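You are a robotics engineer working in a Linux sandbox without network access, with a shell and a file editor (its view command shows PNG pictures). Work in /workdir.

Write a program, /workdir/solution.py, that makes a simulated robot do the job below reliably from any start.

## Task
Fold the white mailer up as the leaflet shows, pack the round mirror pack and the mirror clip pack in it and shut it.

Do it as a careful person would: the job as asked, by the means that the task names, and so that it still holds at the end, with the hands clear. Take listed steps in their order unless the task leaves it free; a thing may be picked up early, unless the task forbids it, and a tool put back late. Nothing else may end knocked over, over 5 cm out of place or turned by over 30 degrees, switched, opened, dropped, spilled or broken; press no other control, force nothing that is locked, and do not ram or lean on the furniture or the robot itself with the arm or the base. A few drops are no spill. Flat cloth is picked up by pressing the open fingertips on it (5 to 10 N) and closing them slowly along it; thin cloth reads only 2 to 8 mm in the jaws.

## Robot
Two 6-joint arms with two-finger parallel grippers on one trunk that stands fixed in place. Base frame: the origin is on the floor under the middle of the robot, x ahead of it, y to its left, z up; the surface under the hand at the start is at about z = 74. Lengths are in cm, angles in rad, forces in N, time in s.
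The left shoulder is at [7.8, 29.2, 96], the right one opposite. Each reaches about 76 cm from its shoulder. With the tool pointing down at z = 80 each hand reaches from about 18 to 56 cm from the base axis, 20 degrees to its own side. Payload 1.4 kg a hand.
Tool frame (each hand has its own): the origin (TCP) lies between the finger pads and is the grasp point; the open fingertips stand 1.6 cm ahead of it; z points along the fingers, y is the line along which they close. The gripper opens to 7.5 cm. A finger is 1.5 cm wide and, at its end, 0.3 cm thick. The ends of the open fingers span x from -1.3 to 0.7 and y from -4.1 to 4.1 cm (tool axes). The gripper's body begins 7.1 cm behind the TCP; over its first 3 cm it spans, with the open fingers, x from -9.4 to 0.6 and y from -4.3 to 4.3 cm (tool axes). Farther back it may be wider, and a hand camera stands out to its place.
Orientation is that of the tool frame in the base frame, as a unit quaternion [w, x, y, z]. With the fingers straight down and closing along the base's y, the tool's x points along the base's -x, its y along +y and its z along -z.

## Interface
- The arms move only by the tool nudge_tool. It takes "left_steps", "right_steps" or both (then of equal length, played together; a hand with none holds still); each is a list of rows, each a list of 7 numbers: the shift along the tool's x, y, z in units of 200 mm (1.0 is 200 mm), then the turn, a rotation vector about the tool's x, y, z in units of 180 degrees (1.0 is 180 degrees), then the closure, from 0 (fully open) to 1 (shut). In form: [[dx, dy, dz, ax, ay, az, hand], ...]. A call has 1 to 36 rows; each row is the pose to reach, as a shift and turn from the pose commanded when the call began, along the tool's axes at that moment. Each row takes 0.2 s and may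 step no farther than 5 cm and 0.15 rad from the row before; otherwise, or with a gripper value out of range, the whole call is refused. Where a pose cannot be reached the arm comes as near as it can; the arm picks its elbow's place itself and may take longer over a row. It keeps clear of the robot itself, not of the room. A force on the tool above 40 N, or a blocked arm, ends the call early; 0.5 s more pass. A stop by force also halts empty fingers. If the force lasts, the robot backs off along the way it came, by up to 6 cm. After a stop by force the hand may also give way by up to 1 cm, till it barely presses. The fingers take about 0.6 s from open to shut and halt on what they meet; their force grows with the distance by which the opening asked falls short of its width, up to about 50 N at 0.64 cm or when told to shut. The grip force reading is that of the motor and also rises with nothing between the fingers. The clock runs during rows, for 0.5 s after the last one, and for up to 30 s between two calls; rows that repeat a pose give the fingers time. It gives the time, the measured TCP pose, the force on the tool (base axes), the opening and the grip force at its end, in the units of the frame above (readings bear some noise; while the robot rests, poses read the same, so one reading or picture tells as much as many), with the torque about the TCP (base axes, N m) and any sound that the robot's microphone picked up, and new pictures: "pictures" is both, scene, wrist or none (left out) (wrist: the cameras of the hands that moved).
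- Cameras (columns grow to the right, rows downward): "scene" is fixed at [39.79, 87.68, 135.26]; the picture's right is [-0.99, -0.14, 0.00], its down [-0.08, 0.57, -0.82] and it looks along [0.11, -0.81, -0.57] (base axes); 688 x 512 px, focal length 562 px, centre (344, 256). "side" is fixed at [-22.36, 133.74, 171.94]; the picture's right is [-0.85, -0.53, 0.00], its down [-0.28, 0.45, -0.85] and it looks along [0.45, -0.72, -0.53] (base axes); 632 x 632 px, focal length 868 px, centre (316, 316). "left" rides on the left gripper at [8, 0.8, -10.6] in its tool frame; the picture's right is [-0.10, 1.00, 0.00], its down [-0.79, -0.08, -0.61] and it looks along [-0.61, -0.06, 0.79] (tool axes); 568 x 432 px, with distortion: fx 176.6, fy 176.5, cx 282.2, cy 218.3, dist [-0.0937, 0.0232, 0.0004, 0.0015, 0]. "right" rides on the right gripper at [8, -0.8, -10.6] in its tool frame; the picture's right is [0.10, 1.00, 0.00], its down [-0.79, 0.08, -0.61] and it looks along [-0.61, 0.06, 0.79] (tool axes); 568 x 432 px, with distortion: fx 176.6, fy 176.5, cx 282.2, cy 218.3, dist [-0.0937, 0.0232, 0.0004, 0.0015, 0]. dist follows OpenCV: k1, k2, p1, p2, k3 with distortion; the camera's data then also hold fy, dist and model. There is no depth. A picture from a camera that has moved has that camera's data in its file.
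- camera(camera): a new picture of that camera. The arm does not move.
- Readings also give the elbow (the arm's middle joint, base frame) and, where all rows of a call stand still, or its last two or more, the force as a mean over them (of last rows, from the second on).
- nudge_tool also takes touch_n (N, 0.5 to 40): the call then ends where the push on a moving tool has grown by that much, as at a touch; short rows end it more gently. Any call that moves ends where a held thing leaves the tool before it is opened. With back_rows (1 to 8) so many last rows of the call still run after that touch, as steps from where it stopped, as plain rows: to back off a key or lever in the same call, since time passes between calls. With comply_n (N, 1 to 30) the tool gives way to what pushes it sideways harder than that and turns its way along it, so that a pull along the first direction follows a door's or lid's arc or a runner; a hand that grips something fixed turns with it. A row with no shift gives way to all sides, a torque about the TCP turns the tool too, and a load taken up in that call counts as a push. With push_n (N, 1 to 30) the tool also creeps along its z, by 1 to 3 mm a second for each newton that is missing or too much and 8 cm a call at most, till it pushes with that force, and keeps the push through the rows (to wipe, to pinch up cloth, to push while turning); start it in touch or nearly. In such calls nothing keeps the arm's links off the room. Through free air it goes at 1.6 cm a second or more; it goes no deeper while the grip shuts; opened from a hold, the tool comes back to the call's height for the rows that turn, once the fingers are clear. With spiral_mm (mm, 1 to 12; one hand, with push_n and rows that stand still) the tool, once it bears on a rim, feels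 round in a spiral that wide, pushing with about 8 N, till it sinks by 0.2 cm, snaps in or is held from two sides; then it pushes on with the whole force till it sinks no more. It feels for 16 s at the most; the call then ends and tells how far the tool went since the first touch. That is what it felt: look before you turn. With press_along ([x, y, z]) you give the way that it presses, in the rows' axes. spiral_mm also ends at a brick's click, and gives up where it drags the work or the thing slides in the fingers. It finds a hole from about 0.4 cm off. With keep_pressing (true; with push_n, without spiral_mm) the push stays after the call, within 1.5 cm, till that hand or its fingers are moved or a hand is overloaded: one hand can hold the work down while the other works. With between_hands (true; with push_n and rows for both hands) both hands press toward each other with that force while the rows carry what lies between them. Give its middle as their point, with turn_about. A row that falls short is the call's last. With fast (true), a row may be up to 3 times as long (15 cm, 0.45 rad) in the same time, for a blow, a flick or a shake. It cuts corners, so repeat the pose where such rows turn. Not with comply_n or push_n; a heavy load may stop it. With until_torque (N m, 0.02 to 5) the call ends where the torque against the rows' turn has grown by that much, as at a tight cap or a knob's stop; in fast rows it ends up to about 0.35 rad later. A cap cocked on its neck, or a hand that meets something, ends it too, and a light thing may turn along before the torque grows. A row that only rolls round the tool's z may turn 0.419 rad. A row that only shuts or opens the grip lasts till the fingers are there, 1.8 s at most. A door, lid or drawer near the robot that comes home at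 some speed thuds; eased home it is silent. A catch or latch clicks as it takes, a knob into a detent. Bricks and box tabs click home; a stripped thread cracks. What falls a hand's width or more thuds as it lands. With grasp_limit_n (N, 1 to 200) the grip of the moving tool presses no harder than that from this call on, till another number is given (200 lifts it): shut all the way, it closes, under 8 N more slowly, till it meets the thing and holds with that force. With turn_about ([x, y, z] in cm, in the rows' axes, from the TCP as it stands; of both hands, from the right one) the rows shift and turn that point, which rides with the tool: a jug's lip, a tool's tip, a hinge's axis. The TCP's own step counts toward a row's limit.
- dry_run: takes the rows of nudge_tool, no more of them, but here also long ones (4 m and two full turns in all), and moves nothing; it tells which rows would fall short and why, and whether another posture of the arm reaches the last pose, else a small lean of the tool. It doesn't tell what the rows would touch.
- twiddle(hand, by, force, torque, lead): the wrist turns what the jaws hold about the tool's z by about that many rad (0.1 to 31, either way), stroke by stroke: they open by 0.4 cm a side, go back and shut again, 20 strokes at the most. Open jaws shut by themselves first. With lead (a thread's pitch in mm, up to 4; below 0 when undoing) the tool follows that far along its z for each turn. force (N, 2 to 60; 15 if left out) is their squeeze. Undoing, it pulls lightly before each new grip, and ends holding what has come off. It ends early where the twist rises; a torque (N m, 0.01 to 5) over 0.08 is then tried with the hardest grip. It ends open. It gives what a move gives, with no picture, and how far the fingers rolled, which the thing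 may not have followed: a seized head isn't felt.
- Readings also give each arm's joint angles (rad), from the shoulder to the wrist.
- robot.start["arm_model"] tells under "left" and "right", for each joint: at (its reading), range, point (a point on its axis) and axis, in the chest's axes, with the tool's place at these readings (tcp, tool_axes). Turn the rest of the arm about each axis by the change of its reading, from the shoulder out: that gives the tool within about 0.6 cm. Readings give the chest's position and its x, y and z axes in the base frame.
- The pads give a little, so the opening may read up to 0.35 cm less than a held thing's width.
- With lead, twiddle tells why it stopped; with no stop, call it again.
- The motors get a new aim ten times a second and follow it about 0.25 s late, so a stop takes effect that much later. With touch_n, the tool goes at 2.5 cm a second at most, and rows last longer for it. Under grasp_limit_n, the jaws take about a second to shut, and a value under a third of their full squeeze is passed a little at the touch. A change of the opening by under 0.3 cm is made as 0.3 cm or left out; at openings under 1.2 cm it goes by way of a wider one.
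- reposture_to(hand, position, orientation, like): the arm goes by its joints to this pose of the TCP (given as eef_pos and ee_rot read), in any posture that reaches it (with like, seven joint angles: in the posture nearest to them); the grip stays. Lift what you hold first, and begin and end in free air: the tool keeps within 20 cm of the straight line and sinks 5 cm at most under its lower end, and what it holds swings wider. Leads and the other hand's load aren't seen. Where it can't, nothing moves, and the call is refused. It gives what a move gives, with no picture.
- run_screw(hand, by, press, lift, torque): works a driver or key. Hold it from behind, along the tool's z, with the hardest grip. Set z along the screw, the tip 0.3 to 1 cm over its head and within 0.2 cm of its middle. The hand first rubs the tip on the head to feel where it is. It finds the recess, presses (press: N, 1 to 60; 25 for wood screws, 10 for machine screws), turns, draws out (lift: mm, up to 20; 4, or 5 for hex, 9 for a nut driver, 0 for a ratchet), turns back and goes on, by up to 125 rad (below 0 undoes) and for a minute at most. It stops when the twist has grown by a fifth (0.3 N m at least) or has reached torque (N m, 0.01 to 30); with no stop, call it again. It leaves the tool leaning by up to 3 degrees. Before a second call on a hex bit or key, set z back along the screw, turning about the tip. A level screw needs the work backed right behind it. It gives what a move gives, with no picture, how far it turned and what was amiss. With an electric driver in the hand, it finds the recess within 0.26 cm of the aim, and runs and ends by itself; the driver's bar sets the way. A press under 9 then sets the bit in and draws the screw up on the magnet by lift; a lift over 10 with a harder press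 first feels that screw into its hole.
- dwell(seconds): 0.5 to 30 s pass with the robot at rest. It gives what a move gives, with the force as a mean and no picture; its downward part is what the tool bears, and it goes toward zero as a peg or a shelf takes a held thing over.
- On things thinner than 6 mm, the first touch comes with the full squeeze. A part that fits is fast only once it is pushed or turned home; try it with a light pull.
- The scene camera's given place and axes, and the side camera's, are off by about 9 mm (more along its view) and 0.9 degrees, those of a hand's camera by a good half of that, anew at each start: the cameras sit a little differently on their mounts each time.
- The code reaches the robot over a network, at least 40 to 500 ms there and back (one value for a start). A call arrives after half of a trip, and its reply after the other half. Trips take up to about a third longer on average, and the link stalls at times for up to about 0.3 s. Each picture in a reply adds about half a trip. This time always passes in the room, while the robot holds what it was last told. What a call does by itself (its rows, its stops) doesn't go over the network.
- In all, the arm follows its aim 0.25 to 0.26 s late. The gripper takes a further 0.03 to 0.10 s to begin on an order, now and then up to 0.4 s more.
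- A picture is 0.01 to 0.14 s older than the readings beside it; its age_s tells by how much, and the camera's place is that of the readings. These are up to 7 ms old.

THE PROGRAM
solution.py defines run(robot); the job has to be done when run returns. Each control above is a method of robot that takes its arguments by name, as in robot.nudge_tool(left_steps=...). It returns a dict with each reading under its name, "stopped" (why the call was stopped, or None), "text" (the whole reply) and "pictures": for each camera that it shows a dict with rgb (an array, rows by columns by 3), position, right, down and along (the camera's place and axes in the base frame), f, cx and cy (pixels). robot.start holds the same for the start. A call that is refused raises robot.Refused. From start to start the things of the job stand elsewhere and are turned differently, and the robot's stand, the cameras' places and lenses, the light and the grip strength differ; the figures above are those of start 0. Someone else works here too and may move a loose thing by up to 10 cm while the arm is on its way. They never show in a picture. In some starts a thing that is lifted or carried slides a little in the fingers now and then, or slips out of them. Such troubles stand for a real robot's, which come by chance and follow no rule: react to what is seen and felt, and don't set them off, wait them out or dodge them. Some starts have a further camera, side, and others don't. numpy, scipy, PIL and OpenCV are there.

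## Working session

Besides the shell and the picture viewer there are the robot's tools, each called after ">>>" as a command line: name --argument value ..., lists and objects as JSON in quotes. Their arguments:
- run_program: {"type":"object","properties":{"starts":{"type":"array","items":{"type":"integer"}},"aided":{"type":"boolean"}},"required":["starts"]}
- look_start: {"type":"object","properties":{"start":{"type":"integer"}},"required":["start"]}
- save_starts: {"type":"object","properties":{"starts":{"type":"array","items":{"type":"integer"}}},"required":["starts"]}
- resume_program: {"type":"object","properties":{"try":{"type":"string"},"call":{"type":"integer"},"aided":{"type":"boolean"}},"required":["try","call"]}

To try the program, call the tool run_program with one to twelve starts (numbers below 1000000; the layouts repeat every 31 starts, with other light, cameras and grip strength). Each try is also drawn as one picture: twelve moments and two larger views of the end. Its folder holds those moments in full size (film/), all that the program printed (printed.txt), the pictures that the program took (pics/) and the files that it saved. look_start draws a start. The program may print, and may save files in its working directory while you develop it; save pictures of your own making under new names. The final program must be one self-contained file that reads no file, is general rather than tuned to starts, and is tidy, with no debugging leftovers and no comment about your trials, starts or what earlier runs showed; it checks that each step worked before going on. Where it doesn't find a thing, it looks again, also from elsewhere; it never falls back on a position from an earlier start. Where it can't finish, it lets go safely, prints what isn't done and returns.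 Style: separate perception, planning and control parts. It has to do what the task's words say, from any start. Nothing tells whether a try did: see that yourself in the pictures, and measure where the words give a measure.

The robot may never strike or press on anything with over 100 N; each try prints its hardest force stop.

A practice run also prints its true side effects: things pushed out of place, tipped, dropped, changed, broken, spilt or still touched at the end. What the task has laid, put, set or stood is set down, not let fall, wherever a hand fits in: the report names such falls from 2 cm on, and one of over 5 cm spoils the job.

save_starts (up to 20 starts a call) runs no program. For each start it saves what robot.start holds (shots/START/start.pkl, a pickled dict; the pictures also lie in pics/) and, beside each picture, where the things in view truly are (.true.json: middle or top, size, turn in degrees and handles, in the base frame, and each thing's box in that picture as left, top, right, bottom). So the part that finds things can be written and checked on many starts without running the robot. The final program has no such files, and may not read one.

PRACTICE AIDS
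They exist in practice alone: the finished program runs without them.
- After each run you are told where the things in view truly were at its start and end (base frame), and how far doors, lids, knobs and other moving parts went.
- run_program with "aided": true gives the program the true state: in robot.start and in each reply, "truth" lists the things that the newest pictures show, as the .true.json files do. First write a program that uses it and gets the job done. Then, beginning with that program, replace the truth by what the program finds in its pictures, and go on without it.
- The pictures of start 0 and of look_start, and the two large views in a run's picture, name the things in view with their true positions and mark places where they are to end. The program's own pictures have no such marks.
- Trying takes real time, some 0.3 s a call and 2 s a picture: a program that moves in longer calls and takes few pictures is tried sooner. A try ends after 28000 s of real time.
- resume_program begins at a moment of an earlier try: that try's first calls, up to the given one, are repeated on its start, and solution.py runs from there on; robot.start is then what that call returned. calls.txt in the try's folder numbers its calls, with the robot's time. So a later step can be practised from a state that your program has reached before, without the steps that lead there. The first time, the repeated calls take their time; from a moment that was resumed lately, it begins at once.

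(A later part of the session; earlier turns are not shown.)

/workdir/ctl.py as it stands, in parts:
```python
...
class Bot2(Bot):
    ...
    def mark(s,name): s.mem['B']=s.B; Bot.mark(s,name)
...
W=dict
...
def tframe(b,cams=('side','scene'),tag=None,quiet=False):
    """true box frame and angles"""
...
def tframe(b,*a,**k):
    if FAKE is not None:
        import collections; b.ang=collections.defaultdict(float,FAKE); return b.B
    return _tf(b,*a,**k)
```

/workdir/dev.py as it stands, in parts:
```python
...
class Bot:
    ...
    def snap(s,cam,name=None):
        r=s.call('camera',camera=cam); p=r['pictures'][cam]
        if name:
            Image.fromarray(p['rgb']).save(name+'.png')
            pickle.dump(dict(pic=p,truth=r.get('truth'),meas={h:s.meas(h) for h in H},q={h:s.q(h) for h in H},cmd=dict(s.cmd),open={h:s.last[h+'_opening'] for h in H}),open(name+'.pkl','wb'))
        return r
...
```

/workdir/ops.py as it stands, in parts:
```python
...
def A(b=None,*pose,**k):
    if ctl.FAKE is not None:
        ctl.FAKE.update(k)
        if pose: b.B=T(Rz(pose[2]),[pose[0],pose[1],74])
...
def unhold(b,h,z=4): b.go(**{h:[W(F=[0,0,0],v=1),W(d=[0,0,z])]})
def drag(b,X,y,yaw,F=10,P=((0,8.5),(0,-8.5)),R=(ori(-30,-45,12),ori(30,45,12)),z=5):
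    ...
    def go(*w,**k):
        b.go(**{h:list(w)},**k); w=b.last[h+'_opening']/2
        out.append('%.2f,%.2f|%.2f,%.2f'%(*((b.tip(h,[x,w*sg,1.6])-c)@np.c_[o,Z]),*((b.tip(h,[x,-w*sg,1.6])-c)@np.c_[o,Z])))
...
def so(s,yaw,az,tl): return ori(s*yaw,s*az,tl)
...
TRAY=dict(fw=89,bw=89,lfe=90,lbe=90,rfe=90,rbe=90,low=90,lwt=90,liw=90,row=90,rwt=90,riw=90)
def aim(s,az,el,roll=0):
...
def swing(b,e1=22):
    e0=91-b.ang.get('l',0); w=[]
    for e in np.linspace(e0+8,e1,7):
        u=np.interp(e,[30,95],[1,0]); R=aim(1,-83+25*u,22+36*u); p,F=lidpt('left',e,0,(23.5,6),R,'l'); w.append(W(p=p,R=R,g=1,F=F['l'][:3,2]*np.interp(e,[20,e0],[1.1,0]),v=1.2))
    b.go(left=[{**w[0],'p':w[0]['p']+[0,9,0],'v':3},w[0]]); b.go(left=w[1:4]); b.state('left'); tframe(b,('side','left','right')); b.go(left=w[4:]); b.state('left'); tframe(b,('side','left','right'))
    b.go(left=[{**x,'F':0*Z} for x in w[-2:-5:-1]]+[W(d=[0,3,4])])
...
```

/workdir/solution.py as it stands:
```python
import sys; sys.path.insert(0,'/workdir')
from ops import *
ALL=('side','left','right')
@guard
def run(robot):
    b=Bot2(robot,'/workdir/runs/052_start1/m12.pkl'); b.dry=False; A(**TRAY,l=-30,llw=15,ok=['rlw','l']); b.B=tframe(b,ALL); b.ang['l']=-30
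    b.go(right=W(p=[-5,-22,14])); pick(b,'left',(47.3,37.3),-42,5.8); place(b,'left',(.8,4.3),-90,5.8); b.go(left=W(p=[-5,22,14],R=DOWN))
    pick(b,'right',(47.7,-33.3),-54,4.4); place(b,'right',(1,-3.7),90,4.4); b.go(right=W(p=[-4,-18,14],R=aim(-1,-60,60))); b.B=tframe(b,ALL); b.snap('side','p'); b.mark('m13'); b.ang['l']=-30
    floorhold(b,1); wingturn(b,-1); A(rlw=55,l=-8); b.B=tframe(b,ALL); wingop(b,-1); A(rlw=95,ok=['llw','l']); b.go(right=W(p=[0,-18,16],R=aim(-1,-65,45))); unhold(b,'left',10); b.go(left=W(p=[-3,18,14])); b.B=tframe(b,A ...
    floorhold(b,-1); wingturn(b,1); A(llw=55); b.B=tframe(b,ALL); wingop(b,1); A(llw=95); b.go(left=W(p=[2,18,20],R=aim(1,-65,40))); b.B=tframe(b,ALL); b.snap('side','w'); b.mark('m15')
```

```bash
cd /workdir && cat ops.py
```

```text
from geo import *
Z=np.array([0,0,1.])
def wingpose(bw,l,w,ps,out=0,off=0,s=1):
    n='llw' if s>0 else 'rlw'; F=frames({'bw':bw,'l':l,n:w})[n]; psi=np.radians(ps)
    R=F[:3,:3]@tool([np.sin(psi),-s*np.cos(psi),0],[0,0,-s])
    return dict(p=ap(F,[20.5,12.0*s,.15+off])-out*R[:,2],R=R)

def guard(f):
    def run(robot):
        try: f(robot)
        except RuntimeError as e:
            import traceback,sys
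            if ctl.FAKE is not None: raise
            print(e,[x.lineno for x in traceback.extract_tb(sys.exc_info()[2])[1:]])
        ctl.LAST.mark('end')
    return run
import ctl
def A(b=None,*pose,**k):
    if ctl.FAKE is not None:
        ctl.FAKE.update(k)
        if pose: b.B=T(Rz(pose[2]),[pose[0],pose[1],74])
def hold(b,h,p,R,F=12,g=1,z=4,z1=0):
    b.go(**{h:[W(p=[*p,z],R=R,g=g),W(p=[*p,z1+1.2],v=1),W(p=[*p,z1],v=.4),W(F=[0,0,-F],v=1)]})
def unhold(b,h,z=4): b.go(**{h:[W(F=[0,0,0],v=1),W(d=[0,0,z])]})
def drag(b,X,y,yaw,F=10,P=((0,8.5),(0,-8.5)),R=(ori(-30,-45,12),ori(30,45,12)),z=5):
    Bn=T(Rz(yaw),[X,y,74]); P={h:np.array([*p,0.]) for h,p in zip(H,P)}; B0=b.B; R={h:B0[:3,:3].T@r for h,r in zip(H,R)}
    b.go(**{h:[W(p=P[h]+z*Z,R=R[h],g=1),W(p=P[h]+1.2*Z,v=1.5),W(p=P[h],v=.4),W(F=-F*Z,v=1)] for h in H})
    t0={h:b.tip(h)*[1,1,0] for h in H}; D=inv(B0)@Bn; tg={h:ap(D,t0[h]) for h in H}; off={h:np.zeros(3) for h in H}
    for k in range(4):
        e={h:(tg[h]-b.tip(h))*[1,1,0] for h in H}; b.log(' drag',*[e[h][:2] for h in H])
        if max(np.linalg.norm(e[h]) for h in H)<.6: break
        u={h:e[h]/max(np.linalg.norm(e[h]),.6)*(.5+.1*k)*F for h in H}
        b.go(**{h:[W(F=u[h]-F*Z),W(p=tg[h],F=u[h]-F*Z)] for h in H},step=.8)
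    b.go(**{h:[W(p=b.tip(h)*[1,1,0],F=-F*Z,v=1),W(F=0*Z,v=1),W(d=z*Z)] for h in H})
def edgeR(h,o,side,lam=1.5):
    """side>0: top leans to the hand's own side (front wall) or toward the robot"""
    o3=np.array([*o,0.]); s=1 if h=='left' else -1
    if abs(o[1])>.5: t=np.array([1,0,0]); y=[0,1,0]
    else: t=np.array([0,-s,0]); y=[s,0,0]
    return rv(np.cross(Z,o3)*np.radians(lam))@tool(-Z+t*np.tan(np.radians(side)),y)
def pinch(b,h,c,o,L,side,ang,dn=15,sq=12,gap=.5,z=3):
    R=edgeR(h,o,side); c=np.array([*c,0.]); o=np.array([*o,0.]); x=-.3-np.clip(R[2,0]*5,-.7,.7); sg=np.sign(R[:,1]@o); pm=np.array([x,0,1.6]); out=[]
    def go(*w,**k):
        b.go(**{h:list(w)},**k); w=b.last[h+'_opening']/2
        out.append('%.2f,%.2f|%.2f,%.2f'%(*((b.tip(h,[x,w*sg,1.6])-c)@np.c_[o,Z]),*((b.tip(h,[x,-w*sg,1.6])-c)@np.c_[o,Z])))
    m=c+o*(L+gap-3.75); aim=m.copy(); b.go(**{h:W(pt=pm,p=m+z*Z,R=R,g=0)})
    for k in range(3):
        go(W(pt=pm,p=aim+Z,v=1),W(pt=pm,p=aim,v=.4),W(F=-dn*Z,v=1)); e=(b.tip(h,pm)-m)@o
        if abs(e)<.2 or k==2: break
        aim-=e*o; b.go(**{h:[W(F=0*Z,v=1.5),W(d=1.5*Z,v=1)]})
    go(W(g=(gap+e+.3)/7.5,F=-dn*Z),hold=4,grasp_limit_n=30)
    go(W(g=.35,F=-dn*Z),hold=3,grasp_limit_n=sq); w=b.last[h+'_opening']/2
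    if 2*w<L-1 and ctl.FAKE is None:
        b.log('P miss',*out); b.go(**{h:[W(F=0*Z,v=1.5),W(d=2*Z,v=1)]}); return pinch(b,h,c[:2],o[:2],L,side,ang,dn,sq,gap+.35,z)
    pi=np.array([x,-w*sg,1.6]); p=ap(inv(b.B)@b.mem['goal'][h],pi); p[2]=.1
    go(*[W(pt=pi,p=p,R=rv(np.cross(o,Z)*np.radians(a))@R,F=-dn*Z,v=.25 if a<4 else 1.3) for a in [3,*np.linspace(0,ang,int(ang/6)+2)[1:]]],turn=.11)
    b.log('P',*out); return pi
def wing(b):
    b.go(right=W(p=[-4,-16,6],R=ori(90,0,25)))
    pinch(b,'left',(21,9.72),(0,1),5.63,30,45)
    b.go(left=[W(g=0,F=[0,0,-12]),W(F=[0,0,0],v=1),W(d=[0,4,3],v=1)]); b.go(left=W(d=[0,3,4],R=edgeR('left',(0,1),30)))
def backwall(b,top=158,dbg=True):
    hold(b,'right',(-2,-3),ori(90,10,30),F=16)
    P=wingpose; R=P(0,0,30,4)['R']; lo=np.array([-.3,-1.9*np.sign(R[2,1]),1.6])
    b.go(left=[W(pt=lo,p=[21,17,3],R=R,g=.5),W(pt=lo,p=[21,16.5,.7],v=1),W(pt=lo,p=[20.7,13.6,.7],v=.7),W(**P(0,0,30,4,0,1.2),v=.7)])
    b.go(left=W(**P(0,0,30,4),g=1),hold=8,grasp_limit_n=25); b.state('left')
    def wp(bw,l,w,ps,Mb,Ml):
        f=(Mb-Ml)/.067; t=np.radians(bw); F=f*np.array([-np.sin(t),0,np.cos(t)]); x=P(bw,l,w,ps); x['p']=x['p']+.06*F
        return W(**x,F=F,M=[0,-Ml+f*.071*np.cos(np.radians(l)),0],v=1)
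    b.go(left=[wp(bw,3,np.interp(bw,[40,100],[30,10]),np.interp(bw,[0,100],[4,-28]),.1+bw/300,.05+bw/600) for bw in (15,30,45,60,75,90,102)])
    if dbg: b.state('left'); tframe(b,('side','left'))
    for bw in (115,128,top):
        b.go(left=wp(bw,105-bw,10,-28,.1+bw/350,(105-bw)/220))
        if dbg: b.state('left'); tframe(b,('side','left'))
    b.call('dwell',seconds=25)
    b.go(left=[wp(120,-24,10,-28,.2,0),wp(100,-18,10,-25,0,0),wp(86,-15,10,-22,0,0)])
    b.go(left=W(g=.4),hold=3); b.go(left=W(**P(86,-15,10,-22,6)),step=1.5); unhold(b,'right'); b.go(right=W(p=[-3,-12,10],R=ori(90,60,25)))
def frontwall(b):
    b.go(right=W(p=[0,-14,10],R=ori(90,70,25),g=1),left=W(p=[-6,16,10],R=edgeR('left',(-1,0),20),g=0))
    pinch(b,'left',(-6.65,4),(-1,0),6.65,20,36,gap=.8,sq=16); b.call('dwell',seconds=10); tframe(b,('left',))
    b.go(left=[W(g=0,F=[0,0,-12]),W(F=[0,0,0],v=1),W(d=[-1.5,0,2.5],v=1),W(d=[-2,2,3],R=edgeR('left',(-1,0),25))]); b.B=tframe(b,('left','side'))
def sweep(b,t0,top,y=3.5):
    first=top<110; Fh=17
    hold(b,'right',(-.5,-7) if first else (2,-7.8),ori(90,85,25),F=Fh)
    def wp(t,h=None,out=0,v=1,k=1):
        lam,g,f,c=[np.interp(t,[10,45,65,85,105,125,145],x) for x in ([22,22,20,15,10,5,5],[0,0,.2,.35,.35,.35,.35],[3,4,5.5,6.5,7.5,8,9],[3,2,2,4,4,2,0])]
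        f*=k*min(1,(t-t0)/15); c*=k; h=1.1 if h is None else h
        u=np.array([-np.cos(np.radians(t)),0,np.sin(np.radians(t))]); n=np.array([u[2],0,-u[0]]); F=f*n-c*u
        a=np.radians(max(t,90-lam)); p=np.array([-6.65-out,y,.15])+6.65*u-.15*n-h*np.array([-np.cos(a),0,np.sin(a)])
        return W(pt=[.3,-3.75*(1-g),1.6],p=p+.06*F,R=edgeR('left',(-1,0),33,lam),g=g,F=F,v=v)
    def both(w): b.go(left=w,right=[W(F=[-.6*x['F'][0],0,-Fh]) for x in w])
    b.go(left=[wp(t0,-2,1.2,3,0),wp(t0,1,.8,.7,0)]); b.state('left')
    both([wp(t0,v=.4),wp(t0+4,v=.3)]+[wp(t,v=.6 if t<40 else 1) for t in np.linspace(t0+15,top,6)]); b.state('left'); tframe(b,('side','left'))
    b.call('dwell',seconds=3 if first else 25)
    both([wp(top*u,k=k) for u,k in ((.88,.5),(.74,.1),(.6,0),(.48,0))]); b.go(left=W(d=[-1,1,4])); unhold(b,'right',9); b.B=tframe(b,('side','left'))
def sides(s): return ('left','right','l') if s>0 else ('right','left','r')
def so(s,yaw,az,tl): return ori(s*yaw,s*az,tl)
def ear(b,s,back,top=135,dwell=15):
    h,o,n=sides(s); k=n+('be' if back else 'fe'); A0=dict(b.ang); t0=A0.get(k,0); A0.update(fw=86,bw=85)
    ts=[-45,0,60,135]; O=np.array([(40,-80,40),(60,-90,35),(65,-90,28),(60,-45,22)] if back else [(55,0,15),(58,-15,16),(60,-70,15),(55,-100,12)],float)
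    def wp(t,f=1,off=0,v=1.2):
        w=(t-t0)/(140-t0); a={**A0,k:t}; R=so(s,*[np.interp(t,ts,c) for c in O.T]); N=frames(a)[k][:3,2]; F=f*(.4+1.4*w)*N
        r=np.interp(t,ts,[4.8,4.8,4.4,3.9])
        return W(p=touch(h,k,a,((6.65+3.2)*(1 if back else -1),s*(10.5+r)),R)-off*N+.08*F,R=R,g=1,F=F,v=v)
    x=wp(t0,0,1.2,v=1.5); out=np.array([0,4.5*s,0]) if back else 4.5*Z
    b.go(**{h:[{**x,'p':x['p']+out+(np.array([-7,2*s,6]) if back else 0),'v':3},{**x,'p':x['p']+out},x]})
    for ta,tb in ((t0+10,30),(50,top)):
        b.go(**{h:[wp(t) for t in np.linspace(ta,tb,6)]}); b.state(h); tframe(b,('side',h))
    b.call('dwell',seconds=dwell)
    x=wp(top*.5,0,.7); b.go(**{h:[wp(top*.85,.5),wp(top*.68,0),x,{**x,'p':x['p']+[-2*back,2*s,6]}]})
def wallback(b,t=79,y=3.5):
    R=edgeR('left',(-1,0),25,0); p=touch('left','fw',{'fw':t},(-11.8,y),R,1,inner=True); p0=p+[3.5,0,0]
    b.go(left=[W(p=p0+4*Z,R=R,g=1),W(p=p0,v=1.5),W(p=p,v=.8)]); b.state('left'); tframe(b,('side','left')); b.go(left=[W(p=p0,v=1),W(p=p0+5*Z)])
def roll_plan(s,b0,A0):
    h,o,n=sides(s); A_,B_=('f+','f-')[::s]; out=[]
    for al,be,r,tl,wmax in ((0,b0,5.2,50,0),(3,b0+20,5.2,50,0),(10,58,5.2,45,0),(24,74,5.1,40,2),(43,86,5,35,5),(62,98,5,30,7.4),(75,116,4.9,24,7.4),(80,140,4.8,17,7.4),(83,163,4.6,10,7.4),(88,178,4.5,3,7.4)):
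        a={**A0,n+'ow':al,n+'wt':be*(.25+.25*(be/180)**2),n+'iw':be*(.75-.25*(be/180)**2)}; R=Ry(-8)@so(s,0,-90,tl); F=frames(a); ys=np.array([0,s,0.])
        pB=touch(h,n+'iw',a,(-.5,s*(18.21+r)),R,1,(B_,)); N=F[n+'ow'][:3,2]
        w=float(np.clip(-((pB-ap(F[n+'ow'],[0,s*12,0]))@N)/((R@ys)@N),0,wmax)) if al>20 else 0
        fn=(9+.07*be)/r; Fv=-fn*F[n+'ow'][:3,1]*s if be<125 else np.array([0,-1.5*s,-fn*np.sin(np.radians(be))])
        out.append((W(pt=[-.3,-s*w/2,1.6],p=pB+.08*Fv,R=R,g=1-w/7.5,F=Fv,v=1),a))
    return out
def sidelift(b,s):
    h,o,n=sides(s); pinch(b,h,(0,18.21*s),(0,s),6.44,16,37,gap=.7,sq=16); tframe(b,('side',h)); b.call('dwell',seconds=5)
    b.go(**{h:[W(g=0,F=[0,0,-12]),W(F=[0,0,0],v=1),W(d=[0,2*s,2.5],v=1),W(d=[0,8*s,4],R=so(s,0,-90,0))]}); b.B=tframe(b,('side',h))
def roll(b,s):
    h,o,n=sides(s); b0=b.ang.get(n+'iw',10)+b.ang.get(n+'wt',10); P=[x for x,a in roll_plan(s,b0,dict(b.ang))]; x=P[0]; p=x['p']*[1,1,0]+max(.6,x['p'][2])*Z
    b.go(**{h:[{**x,'p':p+[0,4*s,4],'v':3},{**x,'p':p+[0,2.5*s,0]},{**x,'p':p}]},grasp_limit_n=30)
    b.go(**{h:P[1:5]}); b.state(h); tframe(b,('side',h))
    b.go(**{h:P[5:-1]}); b.state(h); tframe(b,('side',h))
def seat(b,s):
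    h,o,n=sides(s); R=Ry(-8)@so(s,0,-90,2); go=lambda *w,**k: b.go(**{h:list(w)},**k)
    go(W(g=.55,p=[-.3,10.1*s,2.5],R=R,v=.8),W(p=[-.3,10.1*s,.8],v=.6))
    go(W(p=[-.3,10.5*s,.8],g=.85,n=8),W(g=1,n=3),hold=6,grasp_limit_n=45); b.state(h,'pinch'); tframe(b,('side',h))
    go(W(v=1),hold=8,grasp_limit_n=7); go(W(F=-10*Z,v=1),hold=5); go(W(F=-10*Z,v=1),hold=8,grasp_limit_n=4); b.state(h,'sunk')
    go(W(v=1)); go(W(g=.6),hold=3); go(W(p=[0,10.35*s,9.5],v=1.5)); go(W(g=1),hold=8,grasp_limit_n=20); tframe(b,('side',h))
    go(W(p=[0,10.45*s,7.1],v=.5),W(F=-20*Z,v=.7)); b.state(h,'press'); go(W(v=1.5),W(d=4*Z))
TRAY=dict(fw=89,bw=89,lfe=90,lbe=90,rfe=90,rbe=90,low=90,lwt=90,liw=90,row=90,rwt=90,riw=90)
def aim(s,az,el,roll=0):
    """fingers toward azimuth az (left hand; mirrored for s<0), el below the horizontal, camera below"""
    return Rz(s*az)@Ry(el-90)@DOWN@Rz(s*roll)
def wingfold(s,l,t,r=4.2,out=0,back=0,lt=None):
    n='llw' if s>0 else 'rlw'; F=frames({'bw':89,'l':l,n:t}); lt=l if lt is None else lt
    R=aim(s,-78,21); R=Ry(np.clip(-lt+1,-10,10))@R; w=np.interp(t,[0,60,100,130,180],[3,5.8,5.6,3.9,.6]); sg=-np.sign(R[0,1])
    return dict(pt=[-.3,sg*w/2,1.6],p=ap(F[n],[20.3,s*(9.72+r),-back-np.interp(t,[0,60,110],[.5,.3,0])])+[0,s*out,0],R=R,g=1-w/7.5)
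def rimhold(b,s,F=14):
    h=sides(s)[0]; R=Ry(-12)@so(s,0,-90,30); p=np.array([-3.5,10.5*s,7.05])
    b.go(**{h:W(p=p+[0,3*s,5],R=R,g=1)},hold=5,grasp_limit_n=20); b.go(**{h:[W(p=p+1.2*Z,v=1.5),W(p=p,v=.4),W(F=-F*Z,v=1)]}); b.state(h,'rim')
def wingop(b,s,top=172,dwell=15):
    h,o,n=sides(s); l0=b.ang.get('l',-30); t0=b.ang.get(n+'lw',0); go=lambda *w,**k: b.go(**{h:list(w)},**k)
    def wp(t,l,f=1,**k):
        x=wingfold(s,l,t,**k); N=frames({'bw':89,'l':l,n+'lw':t})[n+'lw'][:3,2]; F=f*np.interp(t,[0,30,110,140,170],[.3,1.2,2.2,1.5,0])*N
        if t>110: F=F*[0,1,0]
        return W(**{**x,'p':x['p']+.08*F},F=F,v=1)
    x=wp(t0,l0,0,back=1.5,out=4.5); go({**x,'p':x['p']+[-6,2*s,4],'v':3,'R':aim(s,-65,40)},{**x,'v':2},wp(t0,l0,0,back=1.5),grasp_limit_n=20)
    l1=max(l0+14,-8)
    for seg in (((t0+10,l0+7),(35,l0+13)),((55,(l0+15+l1)/2),(75,l1),(95,l1)),((115,l1),(135,l1)),((155,l1),(top,l1))):
        go(*[wp(t,l) for t,l in seg]); b.state(h); tframe(b,('side',h,o))
    b.call('dwell',seconds=dwell)
    go(*[wp(t,l1,0) for t in (150,130,110,95)]); go(wp(90,l1,0,out=6))
def lidpt(h,e,tf,uv,R,k='tf'):
    a={'bw':89,'l':91-e,'tf':tf}; return touch(h,k,a,uv,R),frames(a)
def swing(b,e1=22):
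    e0=91-b.ang.get('l',0); w=[]
    for e in np.linspace(e0+8,e1,7):
        u=np.interp(e,[30,95],[1,0]); R=aim(1,-83+25*u,22+36*u); p,F=lidpt('left',e,0,(23.5,6),R,'l'); w.append(W(p=p,R=R,g=1,F=F['l'][:3,2]*np.interp(e,[20,e0],[1.1,0]),v=1.2))
    b.go(left=[{**w[0],'p':w[0]['p']+[0,9,0],'v':3},w[0]]); b.go(left=w[1:4]); b.state('left'); tframe(b,('side','left','right')); b.go(left=w[4:]); b.state('left'); tframe(b,('side','left','right'))
    b.go(left=[{**x,'F':0*Z} for x in w[-2:-5:-1]]+[W(d=[0,3,4])])
def tuckpath(b,y=1,r=4):
    e0=91-b.ang.get('l',40); R=aim(1,-55,52); go=lambda *w,**k: b.go(left=list(w),**k)
    def wp(e,tf,f=1,off=0):
        p,Fr=lidpt('left',e,tf,(26.32+r,y),R); c=[ap(Fr['l'],[13.37,0,.15]),ap(Fr['l'],[26.32,0,.15])]
        J=np.array([[-(p-x)[2],(p-x)[0]] for x in c])/100; M=f*.003*np.array([np.clip(.6*(e0-e)+4,0,32),.42*tf+7*(tf>5)])
        fx,fz=np.linalg.solve(J.T@J+np.eye(2)*1e-4,J.T@M); F=np.array([fx,0,fz])
        return W(p=p+.08*F-off*Fr['tf'][:3,2],R=R,g=1,F=F,v=.8)
    go({**wp(e0,0,0,3),'v':3},wp(e0,0,0,1))
    for seg in (((e0-10,3),(20,8),(12,14)),((12,30),(12,45)),((15,60),(19,75)),((25,86),(32,96)),((32,105),(32,114)),((24,110),(16,102))):
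        go(*[wp(*x) for x in seg]); b.state('left'); tframe(b,('side','left','right'))

def pick(b,h,c,yaw,w,tilt=0):
    """base-frame grasp; yaw of the tool"""
    B=b.B; b.B=T(p=[0,0,74]); R=Rz(yaw)@Ry(tilt)@DOWN; go=lambda *w,**k: b.go(**{h:list(w)},**k); pt=np.array([-.6,0,.9]); p=np.array([*c[:2],1.1])
    go(W(pt=pt,p=p+9*Z,R=R,g=0),W(pt=pt,p=p+2*Z,v=1.5),W(pt=pt,p=p,v=.6)); b.state(h); go(W(g=1),hold=8,grasp_limit_n=25); b.state(h); go(W(d=2*Z,v=1),W(d=9*Z)); b.B=B
def place(b,h,c,yaw,w,tilt=0):
    R=Rz(yaw)@Ry(tilt)@DOWN; go=lambda *w,**k: b.go(**{h:list(w)},**k); pt=np.array([-.6,0,.9]); p=np.array([*c[:2],1.4])
    go(W(pt=pt,p=p+10*Z,R=R),W(pt=pt,p=p+1.5*Z,v=1.5),W(pt=pt,p=p,F=-2*Z,v=.4)); b.state(h); go(W(g=1-(w+1.2)/7.5),hold=3); go(W(d=10*Z,v=2))
def wingclamp(s,l,t,el=25,out=0,off=0):
    n='llw' if s>0 else 'rlw'; F=frames({'bw':89,'l':l,n:t})[n]; e=np.radians(el); R=F[:3,:3]@tool([-np.sin(e),-s*np.cos(e),0],[0,0,-s])
    return dict(p=ap(F,[20.3,s*11.6,.15+off])-out*R[:,2],R=R)
def wingturn(b,s,top=102):
    h,o,n=sides(s); l0=b.ang.get('l',-30); t0=b.ang.get(n+'lw',0); go=lambda *w,**k: b.go(**{h:list(w)},**k); l1=-3
    x=wingclamp(s,l0,t0); R=Ry(np.clip(-l0+1,-10,10))@aim(s,-76+.7*t0,25); z=R[:,2]; p=x['p']
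    go(W(p=p-8*z+[-5,0,3],R=aim(s,-60,40),g=.3),W(p=p-7*z,R=R),W(p=p,v=1.2)); b.state(h)
    go(W(**wingclamp(s,-10,22),g=.75,v=1)); go(W(g=1),hold=6,grasp_limit_n=12); b.state(h); tframe(b,('side',h,o))
    go(*[W(**wingclamp(s,l1,t),M=[0,0,s*.001*t],v=1.5) for t in np.linspace(35,top,5)]); b.state(h); tframe(b,('side',h,o)); b.call('dwell',seconds=4)
    go(*[W(**wingclamp(s,l1,t),v=2) for t in (90,75,60)]); go(W(g=.55),hold=2); go(W(**wingclamp(s,l1,60,out=6)))
def wingop(b,s,top=172,dwell=15):
    h,o,n=sides(s); l=b.ang.get('l',-8); t0=b.ang.get(n+'lw',55); go=lambda *w,**k: b.go(**{h:list(w)},**k)
    def wp(t,f=1,**k):
        x=wingfold(s,l,t,**k); F=f*np.interp(t,[50,70,110,140,170],[.3,1.2,2.2,1.5,0])*np.array([0,-s,0])
        return W(**{**x,'p':x['p']+.08*F},F=F,v=1)
    go({**wp(t0,0,out=6),'v':3},wp(t0,0,out=1.2),grasp_limit_n=20)
    for seg in ((t0+10,80,95),(115,135),(155,top)):
        go(*[wp(t) for t in seg]); b.state(h); tframe(b,('side',h,o))
    b.call('dwell',seconds=dwell)
    go(*[wp(t,0) for t in (150,130,110,95)]); go(wp(90,0,out=6))
def floorhold(b,s): hold(b,sides(s)[0],(-3.5,5*s),so(-s,90,90,25),F=16,z=9)
```

```bash
cd /workdir && cat geo.py && cat vis.py && cat fk.py && cat lg.sh
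```

```text
from ctl import *
def mirror(p): return [(x,-y) for x,y in p][::-1]
def sym(p): return p+mirror(p)
EAR=[(6.95,10.5),(13.05,10.5),(12.85,14.2),(11.5,16.65),(7.4,16.65),(6.95,16.3)]
PAN={'base':(None,(0,0),(0,1,0),sym([(6.65,10.83),(-6.65,10.83)])),
 'fw':('base',(-6.65,0),(0,1,0),sym([(-6.65,10.5),(-13.3,10.5),(-13.3,1),(-12.5,.6)])),
 'bw':('base',(6.65,0),(0,-1,0),sym([(13.37,10.5),(6.65,10.5)])),
 'l':('bw',(13.37,0),(0,-1,0),sym([(26.32,9.72),(13.37,9.72)])),
 'tf':('l',(26.32,0),(0,-1,0),sym([(32.5,7),(31.8,8.4),(30.4,9.1),(26.32,9.1)]))}
for s,n in ((1,'l'),(-1,'r')):
    f=(lambda p:p) if s>0 else mirror
    PAN[n+'fe']=('fw',(0,10.5*s),(s,0,0),f([(-x,y) for x,y in EAR][::-1]))
    PAN[n+'be']=('bw',(0,10.5*s),(s,0,0),f(EAR))
    PAN[n+'lw']=('l',(0,9.72*s),(s,0,0),f([(13.75,9.72),(25.75,9.72),(23.7,15.35),(19,15.35),(17,14.1),(15.2,12.6),(14.2,11.3)]))
    PAN[n+'ow']=('base',(0,10.83*s),(s,0,0),f([(-6.75,10.83),(6.75,10.83),(6.75,17.53),(-6.75,17.53)]))
    PAN[n+'wt']=(n+'ow',(0,17.53*s),(s,0,0),f([(-6.35,17.53),(6.35,17.53),(6.35,18.21),(-6.35,18.21)]))
    PAN[n+'iw']=(n+'wt',(0,18.21*s),(s,0,0),f([(-6.35,18.21),(6.35,18.21),(6.1,24.65),(-6.1,24.65)]))
def frames(a):
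    F={}
    for k,(par,h,ax,_) in PAN.items():
        R=rv(np.array(ax)*np.radians(a.get(k,0))); c=np.array([*h,.15]); F[k]=(F[par] if par else np.eye(4))@T(R,c-R@c)
    return F
def hexa(a,b,n=(5,4,9)):
    """box a=(x0,x1,y0,y1,z) lofted to b"""
    o=[]
    for w in np.linspace(0,1,n[2]):
        c=np.array(a)*(1-w)+np.array(b)*w
        o+=[(x,y,c[4]) for x in np.linspace(c[0],c[1],n[0]) for y in np.linspace(c[2],c[3],n[1])]
    return np.array(o)
FING=hexa((-1.05,.45,0,.3,1.6),(-7,.7,0,2.6,-7.1),(7,3,18))
def gripper(h,g):
    w=3.75*(1-g); c=.8 if h=='left' else -.8
    cyl=np.array([(-4.4+3.2*np.cos(t),3.2*np.sin(t),z) for t in np.arange(0,6.28,.4) for z in np.arange(-10,-23,-1.5)])
    return {'f+':FING+[0,w,0],'f-':FING*[1,-1,1]-[0,w,0],'body':hexa((-9.4,.6,-4.3,4.3,-7.1),(-9.4,.6,-4.3,4.3,-10.1),(9,8,3)),'wrist':cyl,
      'cam':np.r_[hexa((7,10.5,c-1.4,c+1.4,-10),(7,10.5,c-1.4,c+1.4,-13.5),(3,3,3)),hexa((-2,8,-.7,.7,-12),(-2,8,-.7,.7,-13.5),(9,2,2))]}
def pdist(P,poly):
    A=np.array(poly); Bv=np.roll(A,-1,0)-A; d=P[:,None,:2]-A; t=np.clip((d*Bv).sum(2)/(Bv*Bv).sum(1),0,1); e=np.linalg.norm(d-t[...,None]*Bv,axis=2).min(1)
    c=((A[:,1]>P[:,None,1])!=(A[:,1]+Bv[:,1]>P[:,None,1]))&(d[...,0]<Bv[:,0]*d[...,1]/np.where(Bv[:,1]==0,1e-9,Bv[:,1])); e[c.sum(1)%2==1]=0
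    return np.hypot(e,np.maximum(np.abs(P[:,2]-.15)-.15,0))
def near(h,M,g,a,lim=1.):
    F=frames(a); o=[]
    for n,P in gripper(h,g).items():
        P=ap(M,P)
        if P[:,2].min()<lim: o.append(f'{n}:table={P[:,2].min():.1f}')
        for k in PAN:
            if k=='base' or (abs(F[k][2,2])>.999 and abs(F[k][2,3])<.05): continue
            d=pdist(ap(inv(F[k]),P),PAN[k][3]).min()
            if d<lim: o.append(f'{n}:{k}={d:.1f}')
    return ' '.join(o)
_st=None
def arms():
    global _st
    if _st is None:
        s=pickle.load(open('/workdir/shots/1/start.pkl','rb')); _st={h:Arm(s['arm_model'][h],np.array(s['chest position'])) for h in H}
    return _st
def reach(h,M,X=36,y=0,yaw=0):
    K=arms()[h]; G=T(Rz(yaw),[X,y,74])@M; best=None
    for r in (0,-1.3,1.3):
        q,e=K.ik(G,K.q0*[0,1,1,0,0,0]+[-.5 if h=='left' else .5,.5,0,.5,0,r],true=False,n=60)
        if best is None or e<best[1]-.01: best=(q,e)
    q,e=best; _,P,_=K.chain(q); m=np.minimum(q-K.rng[:,0],K.rng[:,1]-q)
    return f"{'OK' if e<.1 else 'NO%.1f'%e} q{np.degrees(q).round().astype(int)} ext{np.linalg.norm(P[3]-P[1]):.0f} m{np.degrees(m.min()):.0f}@{m.argmin()} wz{P[3][2]-74:.0f}"
def check(h,p,R,g,a,pt=TIP,X=36,lim=1.,tag=''):
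    M=at(p,R,pt); print(tag,np.round(p,1),reach(h,M,X),'|',near(h,M,g,a,lim))
def tool(z,y):
    z=np.array(z,float)/np.linalg.norm(z); y=np.array(y,float); y=y-z*(y@z); y/=np.linalg.norm(y); return np.c_[np.cross(y,z),y,z]
from scipy.spatial import cKDTree
_G={}
def cloud(K,h,M,g,q):
    k=(h,round(g,1))
    if k not in _G: G=gripper(h,k[1]); _G[k]=(np.vstack(list(G.values())),np.concatenate([[n]*len(v) for n,v in G.items()]))
    P,N=_G[k]; _,J,_=K.chain(q); u=J[4]-ap(M,[-4.35,0,-16.7]); u/=np.linalg.norm(u); L=np.r_[np.linspace(J[4],J[4]+3*u,3),np.linspace(J[4],J[3],4),np.linspace(J[3],J[2],10)]
    return np.r_[ap(M,P),L],np.r_[N,['link']*len(L)],np.r_[np.zeros(len(P)),[3.3]*len(L)]
def apart(b,M=None,g=None):
    M=M or b.cmd; g=g or b.grip
    c=[cloud(b.kin[h],h,M[h],g[h],b.kin[h].ik(M[h],b.mem.get('fq',{}).get(h,b.kin[h].q0),true=False)[0]) for h in H]
    D=np.linalg.norm(c[0][0][:,None]-c[1][0][None],axis=2)-c[0][2][:,None]-c[1][2][None]; i,j=np.unravel_index(D.argmin(),D.shape)
    return round(D.min(),1),str(c[0][1][i]),str(c[1][1][j])

def ikbest(h,G):
    K=arms()[h]; best=None
    for r in (0,-1.3,1.3):
        q,e=K.ik(G,K.q0*[0,1,1,0,0,0]+[-.5 if h=='left' else .5,.5,0,.5,0,r],true=False,n=60)
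        if best is None or e<best[1]-.01: best=(q,e)
    return best
def clash(K,h,G,g,q,B,a,lim=1.,skip=()):
    P,N,r=cloud(K,h,G,g,q); P=ap(inv(B),P); F=frames(a); o={}
    for k in PAN:
        if k=='base' or (abs(F[k][2,2])>.999 and abs(F[k][2,3])<.05): continue
        d=pdist(ap(inv(F[k]),P),PAN[k][3])-r
        for n in set(N[d<lim]):
            if n not in skip: o[f'{n}:{k}']=d[N==n].min()
    for n in set(N[P[:,2]-r<lim])-{'f+','f-'}: o[n+':table']=(P[:,2]-r)[N==n].min()
    W_=ap(B,P)
    if ((W_[:,0]-r<16.5)&(W_[:,2]-r<85)).any(): o['PLATE']=0
    return o
def chk(h,M,g,a,X=39,y=2,lim=1.,skip=()):
    B=T(p=[X,y,74]); G=B@M; K=arms()[h]; q,e=ikbest(h,G); m=np.minimum(q-K.rng[:,0],K.rng[:,1]-q); _,J,_=K.chain(q)
    if e>.1: return 'NO'
    return f"m{np.degrees(m.min()):.0f}@{m.argmin()}"+(' EXT' if np.linalg.norm(J[3]-J[1])>48.5 else '')+''.join(f' {k}={v:.1f}' for k,v in clash(K,h,G,g,q,B,a,lim,skip).items())
def touch(h,k,a,uv,R,g=1,parts=('f+','f-'),inner=False):
    """tip place at which the fingers just touch the outer (or inner) face of panel k"""
    F=frames(a)[k]; G=gripper(h,g); P=np.vstack([G[n] for n in parts]); p=ap(F,[*uv,0]); Q=ap(inv(F)@at(p,R),P)
    m=pdist(Q*[1,1,0]+[0,0,.15],PAN[k][3])<.05
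    return p+F[:3,2]*((.3-Q[m,2].min()) if inner else -Q[m,2].max()) if m.any() else p
from dev import *
import cv2
from scipy.ndimage import map_coordinates
from scipy.optimize import least_squares
def campose(p): return T(Rot.from_matrix(np.array([p['right'],p['down'],p['along']]).T).as_matrix(),p['position'])
def proj(p,X):
    x=X[...,0]/X[...,2]; y=X[...,1]/X[...,2]
    if 'dist' in p:
        k1,k2,p1,p2,k3=p['dist']; r=x*x+y*y; f=1+k1*r+k2*r*r+k3*r**3
        x,y=x*f+2*p1*x*y+p2*(r+2*x*x),y*f+p1*(r+2*y*y)+2*p2*x*y
    return np.stack([p['f']*x+p['cx'],p.get('fy',p['f'])*y+p['cy']],-1)
def rectify(p,CB,x=(-16,35),y=(-27,27),s=20,z=.3):
    gx,gy=np.meshgrid(np.arange(x[0],x[1],1/s),np.arange(y[1],y[0],-1/s))
    uv=proj(p,ap(CB,np.stack([gx,gy,gx*0+z],-1))).astype(np.float32)
    return cv2.remap(p['rgb'],uv[...,0],uv[...,1],cv2.INTER_CUBIC)
def chroma(rgb):
    f=cv2.GaussianBlur(rgb.astype(np.float32),(0,0),.7); return np.log((f[...,0]+3)/(f[...,2]+3))
HALF=[(-12.3,0),(-12.6,.7),(-13.3,1.0),(-13.3,10.5),(-13.05,10.55),(-12.85,14.2),(-11.5,16.65),(-7.4,16.65),(-6.75,16.6),(-6.75,17.55),(-6.35,17.7),(-6.1,24.65),(-4.7,24.65),(-4.5,25),(-2.5,25),(-2.3,24.65),
 (2.3,24.65),(2.5,25),(4.5,25),(4.7,24.65),(6.1,24.65),(6.35,17.7),(6.75,17.55),(6.75,16.6),(7.4,16.65),(11.5,16.65),(12.85,14.2),(13.05,10.55),(13.75,9.9),(14.2,11.3),(15.2,12.6),(17,14.1),(19,15.35),(23.7,15.35),(25.75,9.72),(26.32,9.7),(26.4,9.1),(30.4,9.1),(31.8,8.4),(32.5,7)]
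OUT=np.array(HALF+[(x,-y) for x,y in HALF[::-1][:-1]])
def samples(poly,d=.5):
    P=[];N=[];I=[]
    for i,(a,b) in enumerate(zip(poly,np.roll(poly,-1,0))):
        L=np.linalg.norm(b-a)
        if L<1.2: continue
        t=(b-a)/L
        for u in np.linspace(.35,L-.35,max(2,int(L/d))): P.append(a+u*t); N.append([-t[1],t[0]]); I.append(i)
    return np.array(P),np.array(N),np.array(I)
SP,SN,SI=samples(OUT)
def fit_flat(p,CB,ranges=(14,8,4,3,3),mask=None):
    ch=chroma(p['rgb']); gray=cv2.GaussianBlur(p['rgb'].astype(np.float32).mean(2),(0,0),.7)
    for R in ranges:
        eye=inv(CB)[:3,3]; facing=((eye[:2]-SP)*SN).sum(1)>0
        X=np.c_[SP,np.where(facing,.15,.3)]; 
        u=proj(p,ap(CB,X)); t=proj(p,ap(CB,X+.05*np.c_[SN[:,1],-SN[:,0],0*SN[:,0]]))-u; t/=np.linalg.norm(t,axis=1)[:,None]
        n=np.c_[-t[:,1],t[:,0]]; n*=np.sign(((proj(p,ap(CB,X+.05*np.c_[SN,0*SN[:,0]]))-u)*n).sum(1))[:,None]
        s=np.arange(-R-2,R+2.01,.5); G=u[:,None]+s[None,:,None]*n[:,None]
        v=map_coordinates(ch,[G[...,1],G[...,0]],order=1,cval=np.nan); g=map_coordinates(gray,[G[...,1],G[...,0]],order=1,cval=np.nan)
        d=v[:,6:]-v[:,:-6]; d=d[:,1:-1]; ss=s[4:-4]; okb=(g[:,:-8]>.6*g[:,8:])
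        d=np.where(np.isnan(d)|~okb,0,d); k=d.argmax(1); a=np.arange(len(k)); ok=(d[a,k]>.12)&(k>0)&(k<d.shape[1]-1)&(ap(CB,X)[:,2]>2)
        k=np.clip(k,1,d.shape[1]-2); den=d[a,k-1]-2*d[a,k]+d[a,k+1]; off=ss[k]+.5*np.clip(.5*(d[a,k-1]-d[a,k+1])/np.where(den<-1e-6,den,-1),-1,1)
        if mask is not None: ok&=map_coordinates(mask,[u[:,1],u[:,0]],order=0,cval=1)==0
        tg=u+off[:,None]*n
        f=least_squares(lambda w:((proj(p,ap(T(rv(w[:3]),w[3:])@CB,X[ok]))-tg[ok])*n[ok]).sum(1),np.zeros(6),loss='cauchy',f_scale=max(.5,R/5))
        CB=T(rv(f.x[:3]),f.x[3:])@CB
    sc=np.abs(((proj(p,ap(CB,X+.05*np.c_[SN,0*SN[:,0]]))-proj(p,ap(CB,X)))*n).sum(1))/.05
    return CB,ok,f.fun,sc[ok]
def draw(p,CB):
    im=p['rgb'].copy()
    for u in proj(p,ap(CB,np.c_[SP,SP[:,0]*0+.3])):
        if np.abs(u).max()<2000: cv2.circle(im,(int(round(u[0])),int(round(u[1]))),0,(255,0,0))
    return im
import sys,ctl,json,geo,traceback,numpy as np
import solution
_go=ctl.Bot2.go; seen={}; hit={}; mar={}
LIM=float(sys.argv[1]) if len(sys.argv)>1 else 1.
def go(s,*a,**k):
    q0={h:s.mem.get('fq',{}).get(h,s.kin[h].q0) for h in ctl.H}; r=_go(s,*a,**k); d=geo.apart(s); st=traceback.extract_stack()
    ln='%d/%d'%([f.lineno for f in st if f.name=='run' and 'solution' in f.filename][-1],st[-2].lineno)
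    if d[0]<4: seen[ln]=min(seen.get(ln,(9,)),d)
    for h,P in s.pts.items():
        q=q0[h]; K=s.kin[h]
        for M,g,F,_ in P[::-2][::-1]:
            q=K.ik(M,q)[0]; m=np.degrees(np.minimum(q-K.rng[:,0],K.rng[:,1]-q))
            if m.min()<8: mar[ln+h[0]]=(round(m.min()),int(m.argmin()))
            for n,v in geo.clash(K,h,M,g,q,s.B,ctl.FAKE,LIM).items():
                if n[:2] in('f+','f-') and n[3:] in ctl.FAKE.get('ok',''.split()): continue
                o=hit.setdefault(ln+h[0],{}); o[n]=min(o.get(n,9),v)
    return r
ctl.Bot2.go=go
ctl.fake(solution.run,{}); print('apart',{k:(float(v[0]),*v[1:]) for k,v in seen.items()},'margin',mar)
for k,o in hit.items(): print(k,' '.join(f'{n}={v:.1f}' for n,v in sorted(o.items(),key=lambda x:x[1])[:6]))
#!/bin/bash
d=$(ls -d /workdir/runs/* | tail -1); cat $d/log.txt | sed -E "s/ (lfe|lbe|rfe|rbe|liw|riw|low|row|lwt|rwt)=(8[5-9]|9[0-4])\b//g" | cut -c1-${1:-190}
```

```bash
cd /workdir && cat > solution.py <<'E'
import sys; sys.path.insert(0,'/workdir')
from ops import *
ALL=('side','left','right')
@guard
def run(robot):
    b=Bot2(robot,'/workdir/runs/054_start1/m15.pkl'); b.dry=False; A(**TRAY,l=-17,llw=96,rlw=98,ok=['l','llw']); b.B=tframe(b,ALL); b.ang['l']=-17
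    unhold(b,'right',10); b.go(right=W(p=[-6,-18,14],R=DOWN))
    drag(b,37,2,0,P=((-3.8,6),(-3.8,-6)),R=(so(-1,90,90,25),so(1,90,90,25)),z=10); b.B=tframe(b,ALL); b.ang['l']=-17
    b.go(right=W(p=[-6,-22,14],R=DOWN),left=W(p=[2,18,20],R=aim(1,-65,40))); b.snap('side','a'); b.mark('m16')
    swing(b); b.B=tframe(b,ALL); b.snap('side','b'); b.mark('m17')
E
python3 fk.py
```

```text
fake ok
apart {'8/34': (2.0, 'body', 'body')} margin {}
7/24r f+:riw=0.6 f+:fw=0.7 f+:rwt=0.7 body:fw=0.7 body:rwt=0.8 body:riw=0.8
8/27l f-:liw=0.0 f+:liw=0.0 f+:lwt=0.0 f-:lwt=0.0 f-:fw=0.1 f+:low=0.2
8/27r f-:riw=0.0 f+:riw=0.0 f+:rwt=0.0 f-:rwt=0.0 f+:rfe=0.1 f+:row=0.2
8/33l f-:fw=0.0 f-:liw=0.0 f+:liw=0.0 f+:fw=0.0 f-:lwt=0.0 f+:lwt=0.0
8/33r f+:fw=0.0 f-:rfe=0.0 f+:rfe=0.0 f-:row=0.0 f+:row=0.0 f-:riw=0.0
8/34l f+:fw=0.7 body:fw=0.7
8/34r f-:fw=0.0 f-:rfe=0.0 f-:row=0.0 f-:rwt=0.1 f-:riw=0.3
10/167l f-:tf=0.0 f+:tf=0.0
```

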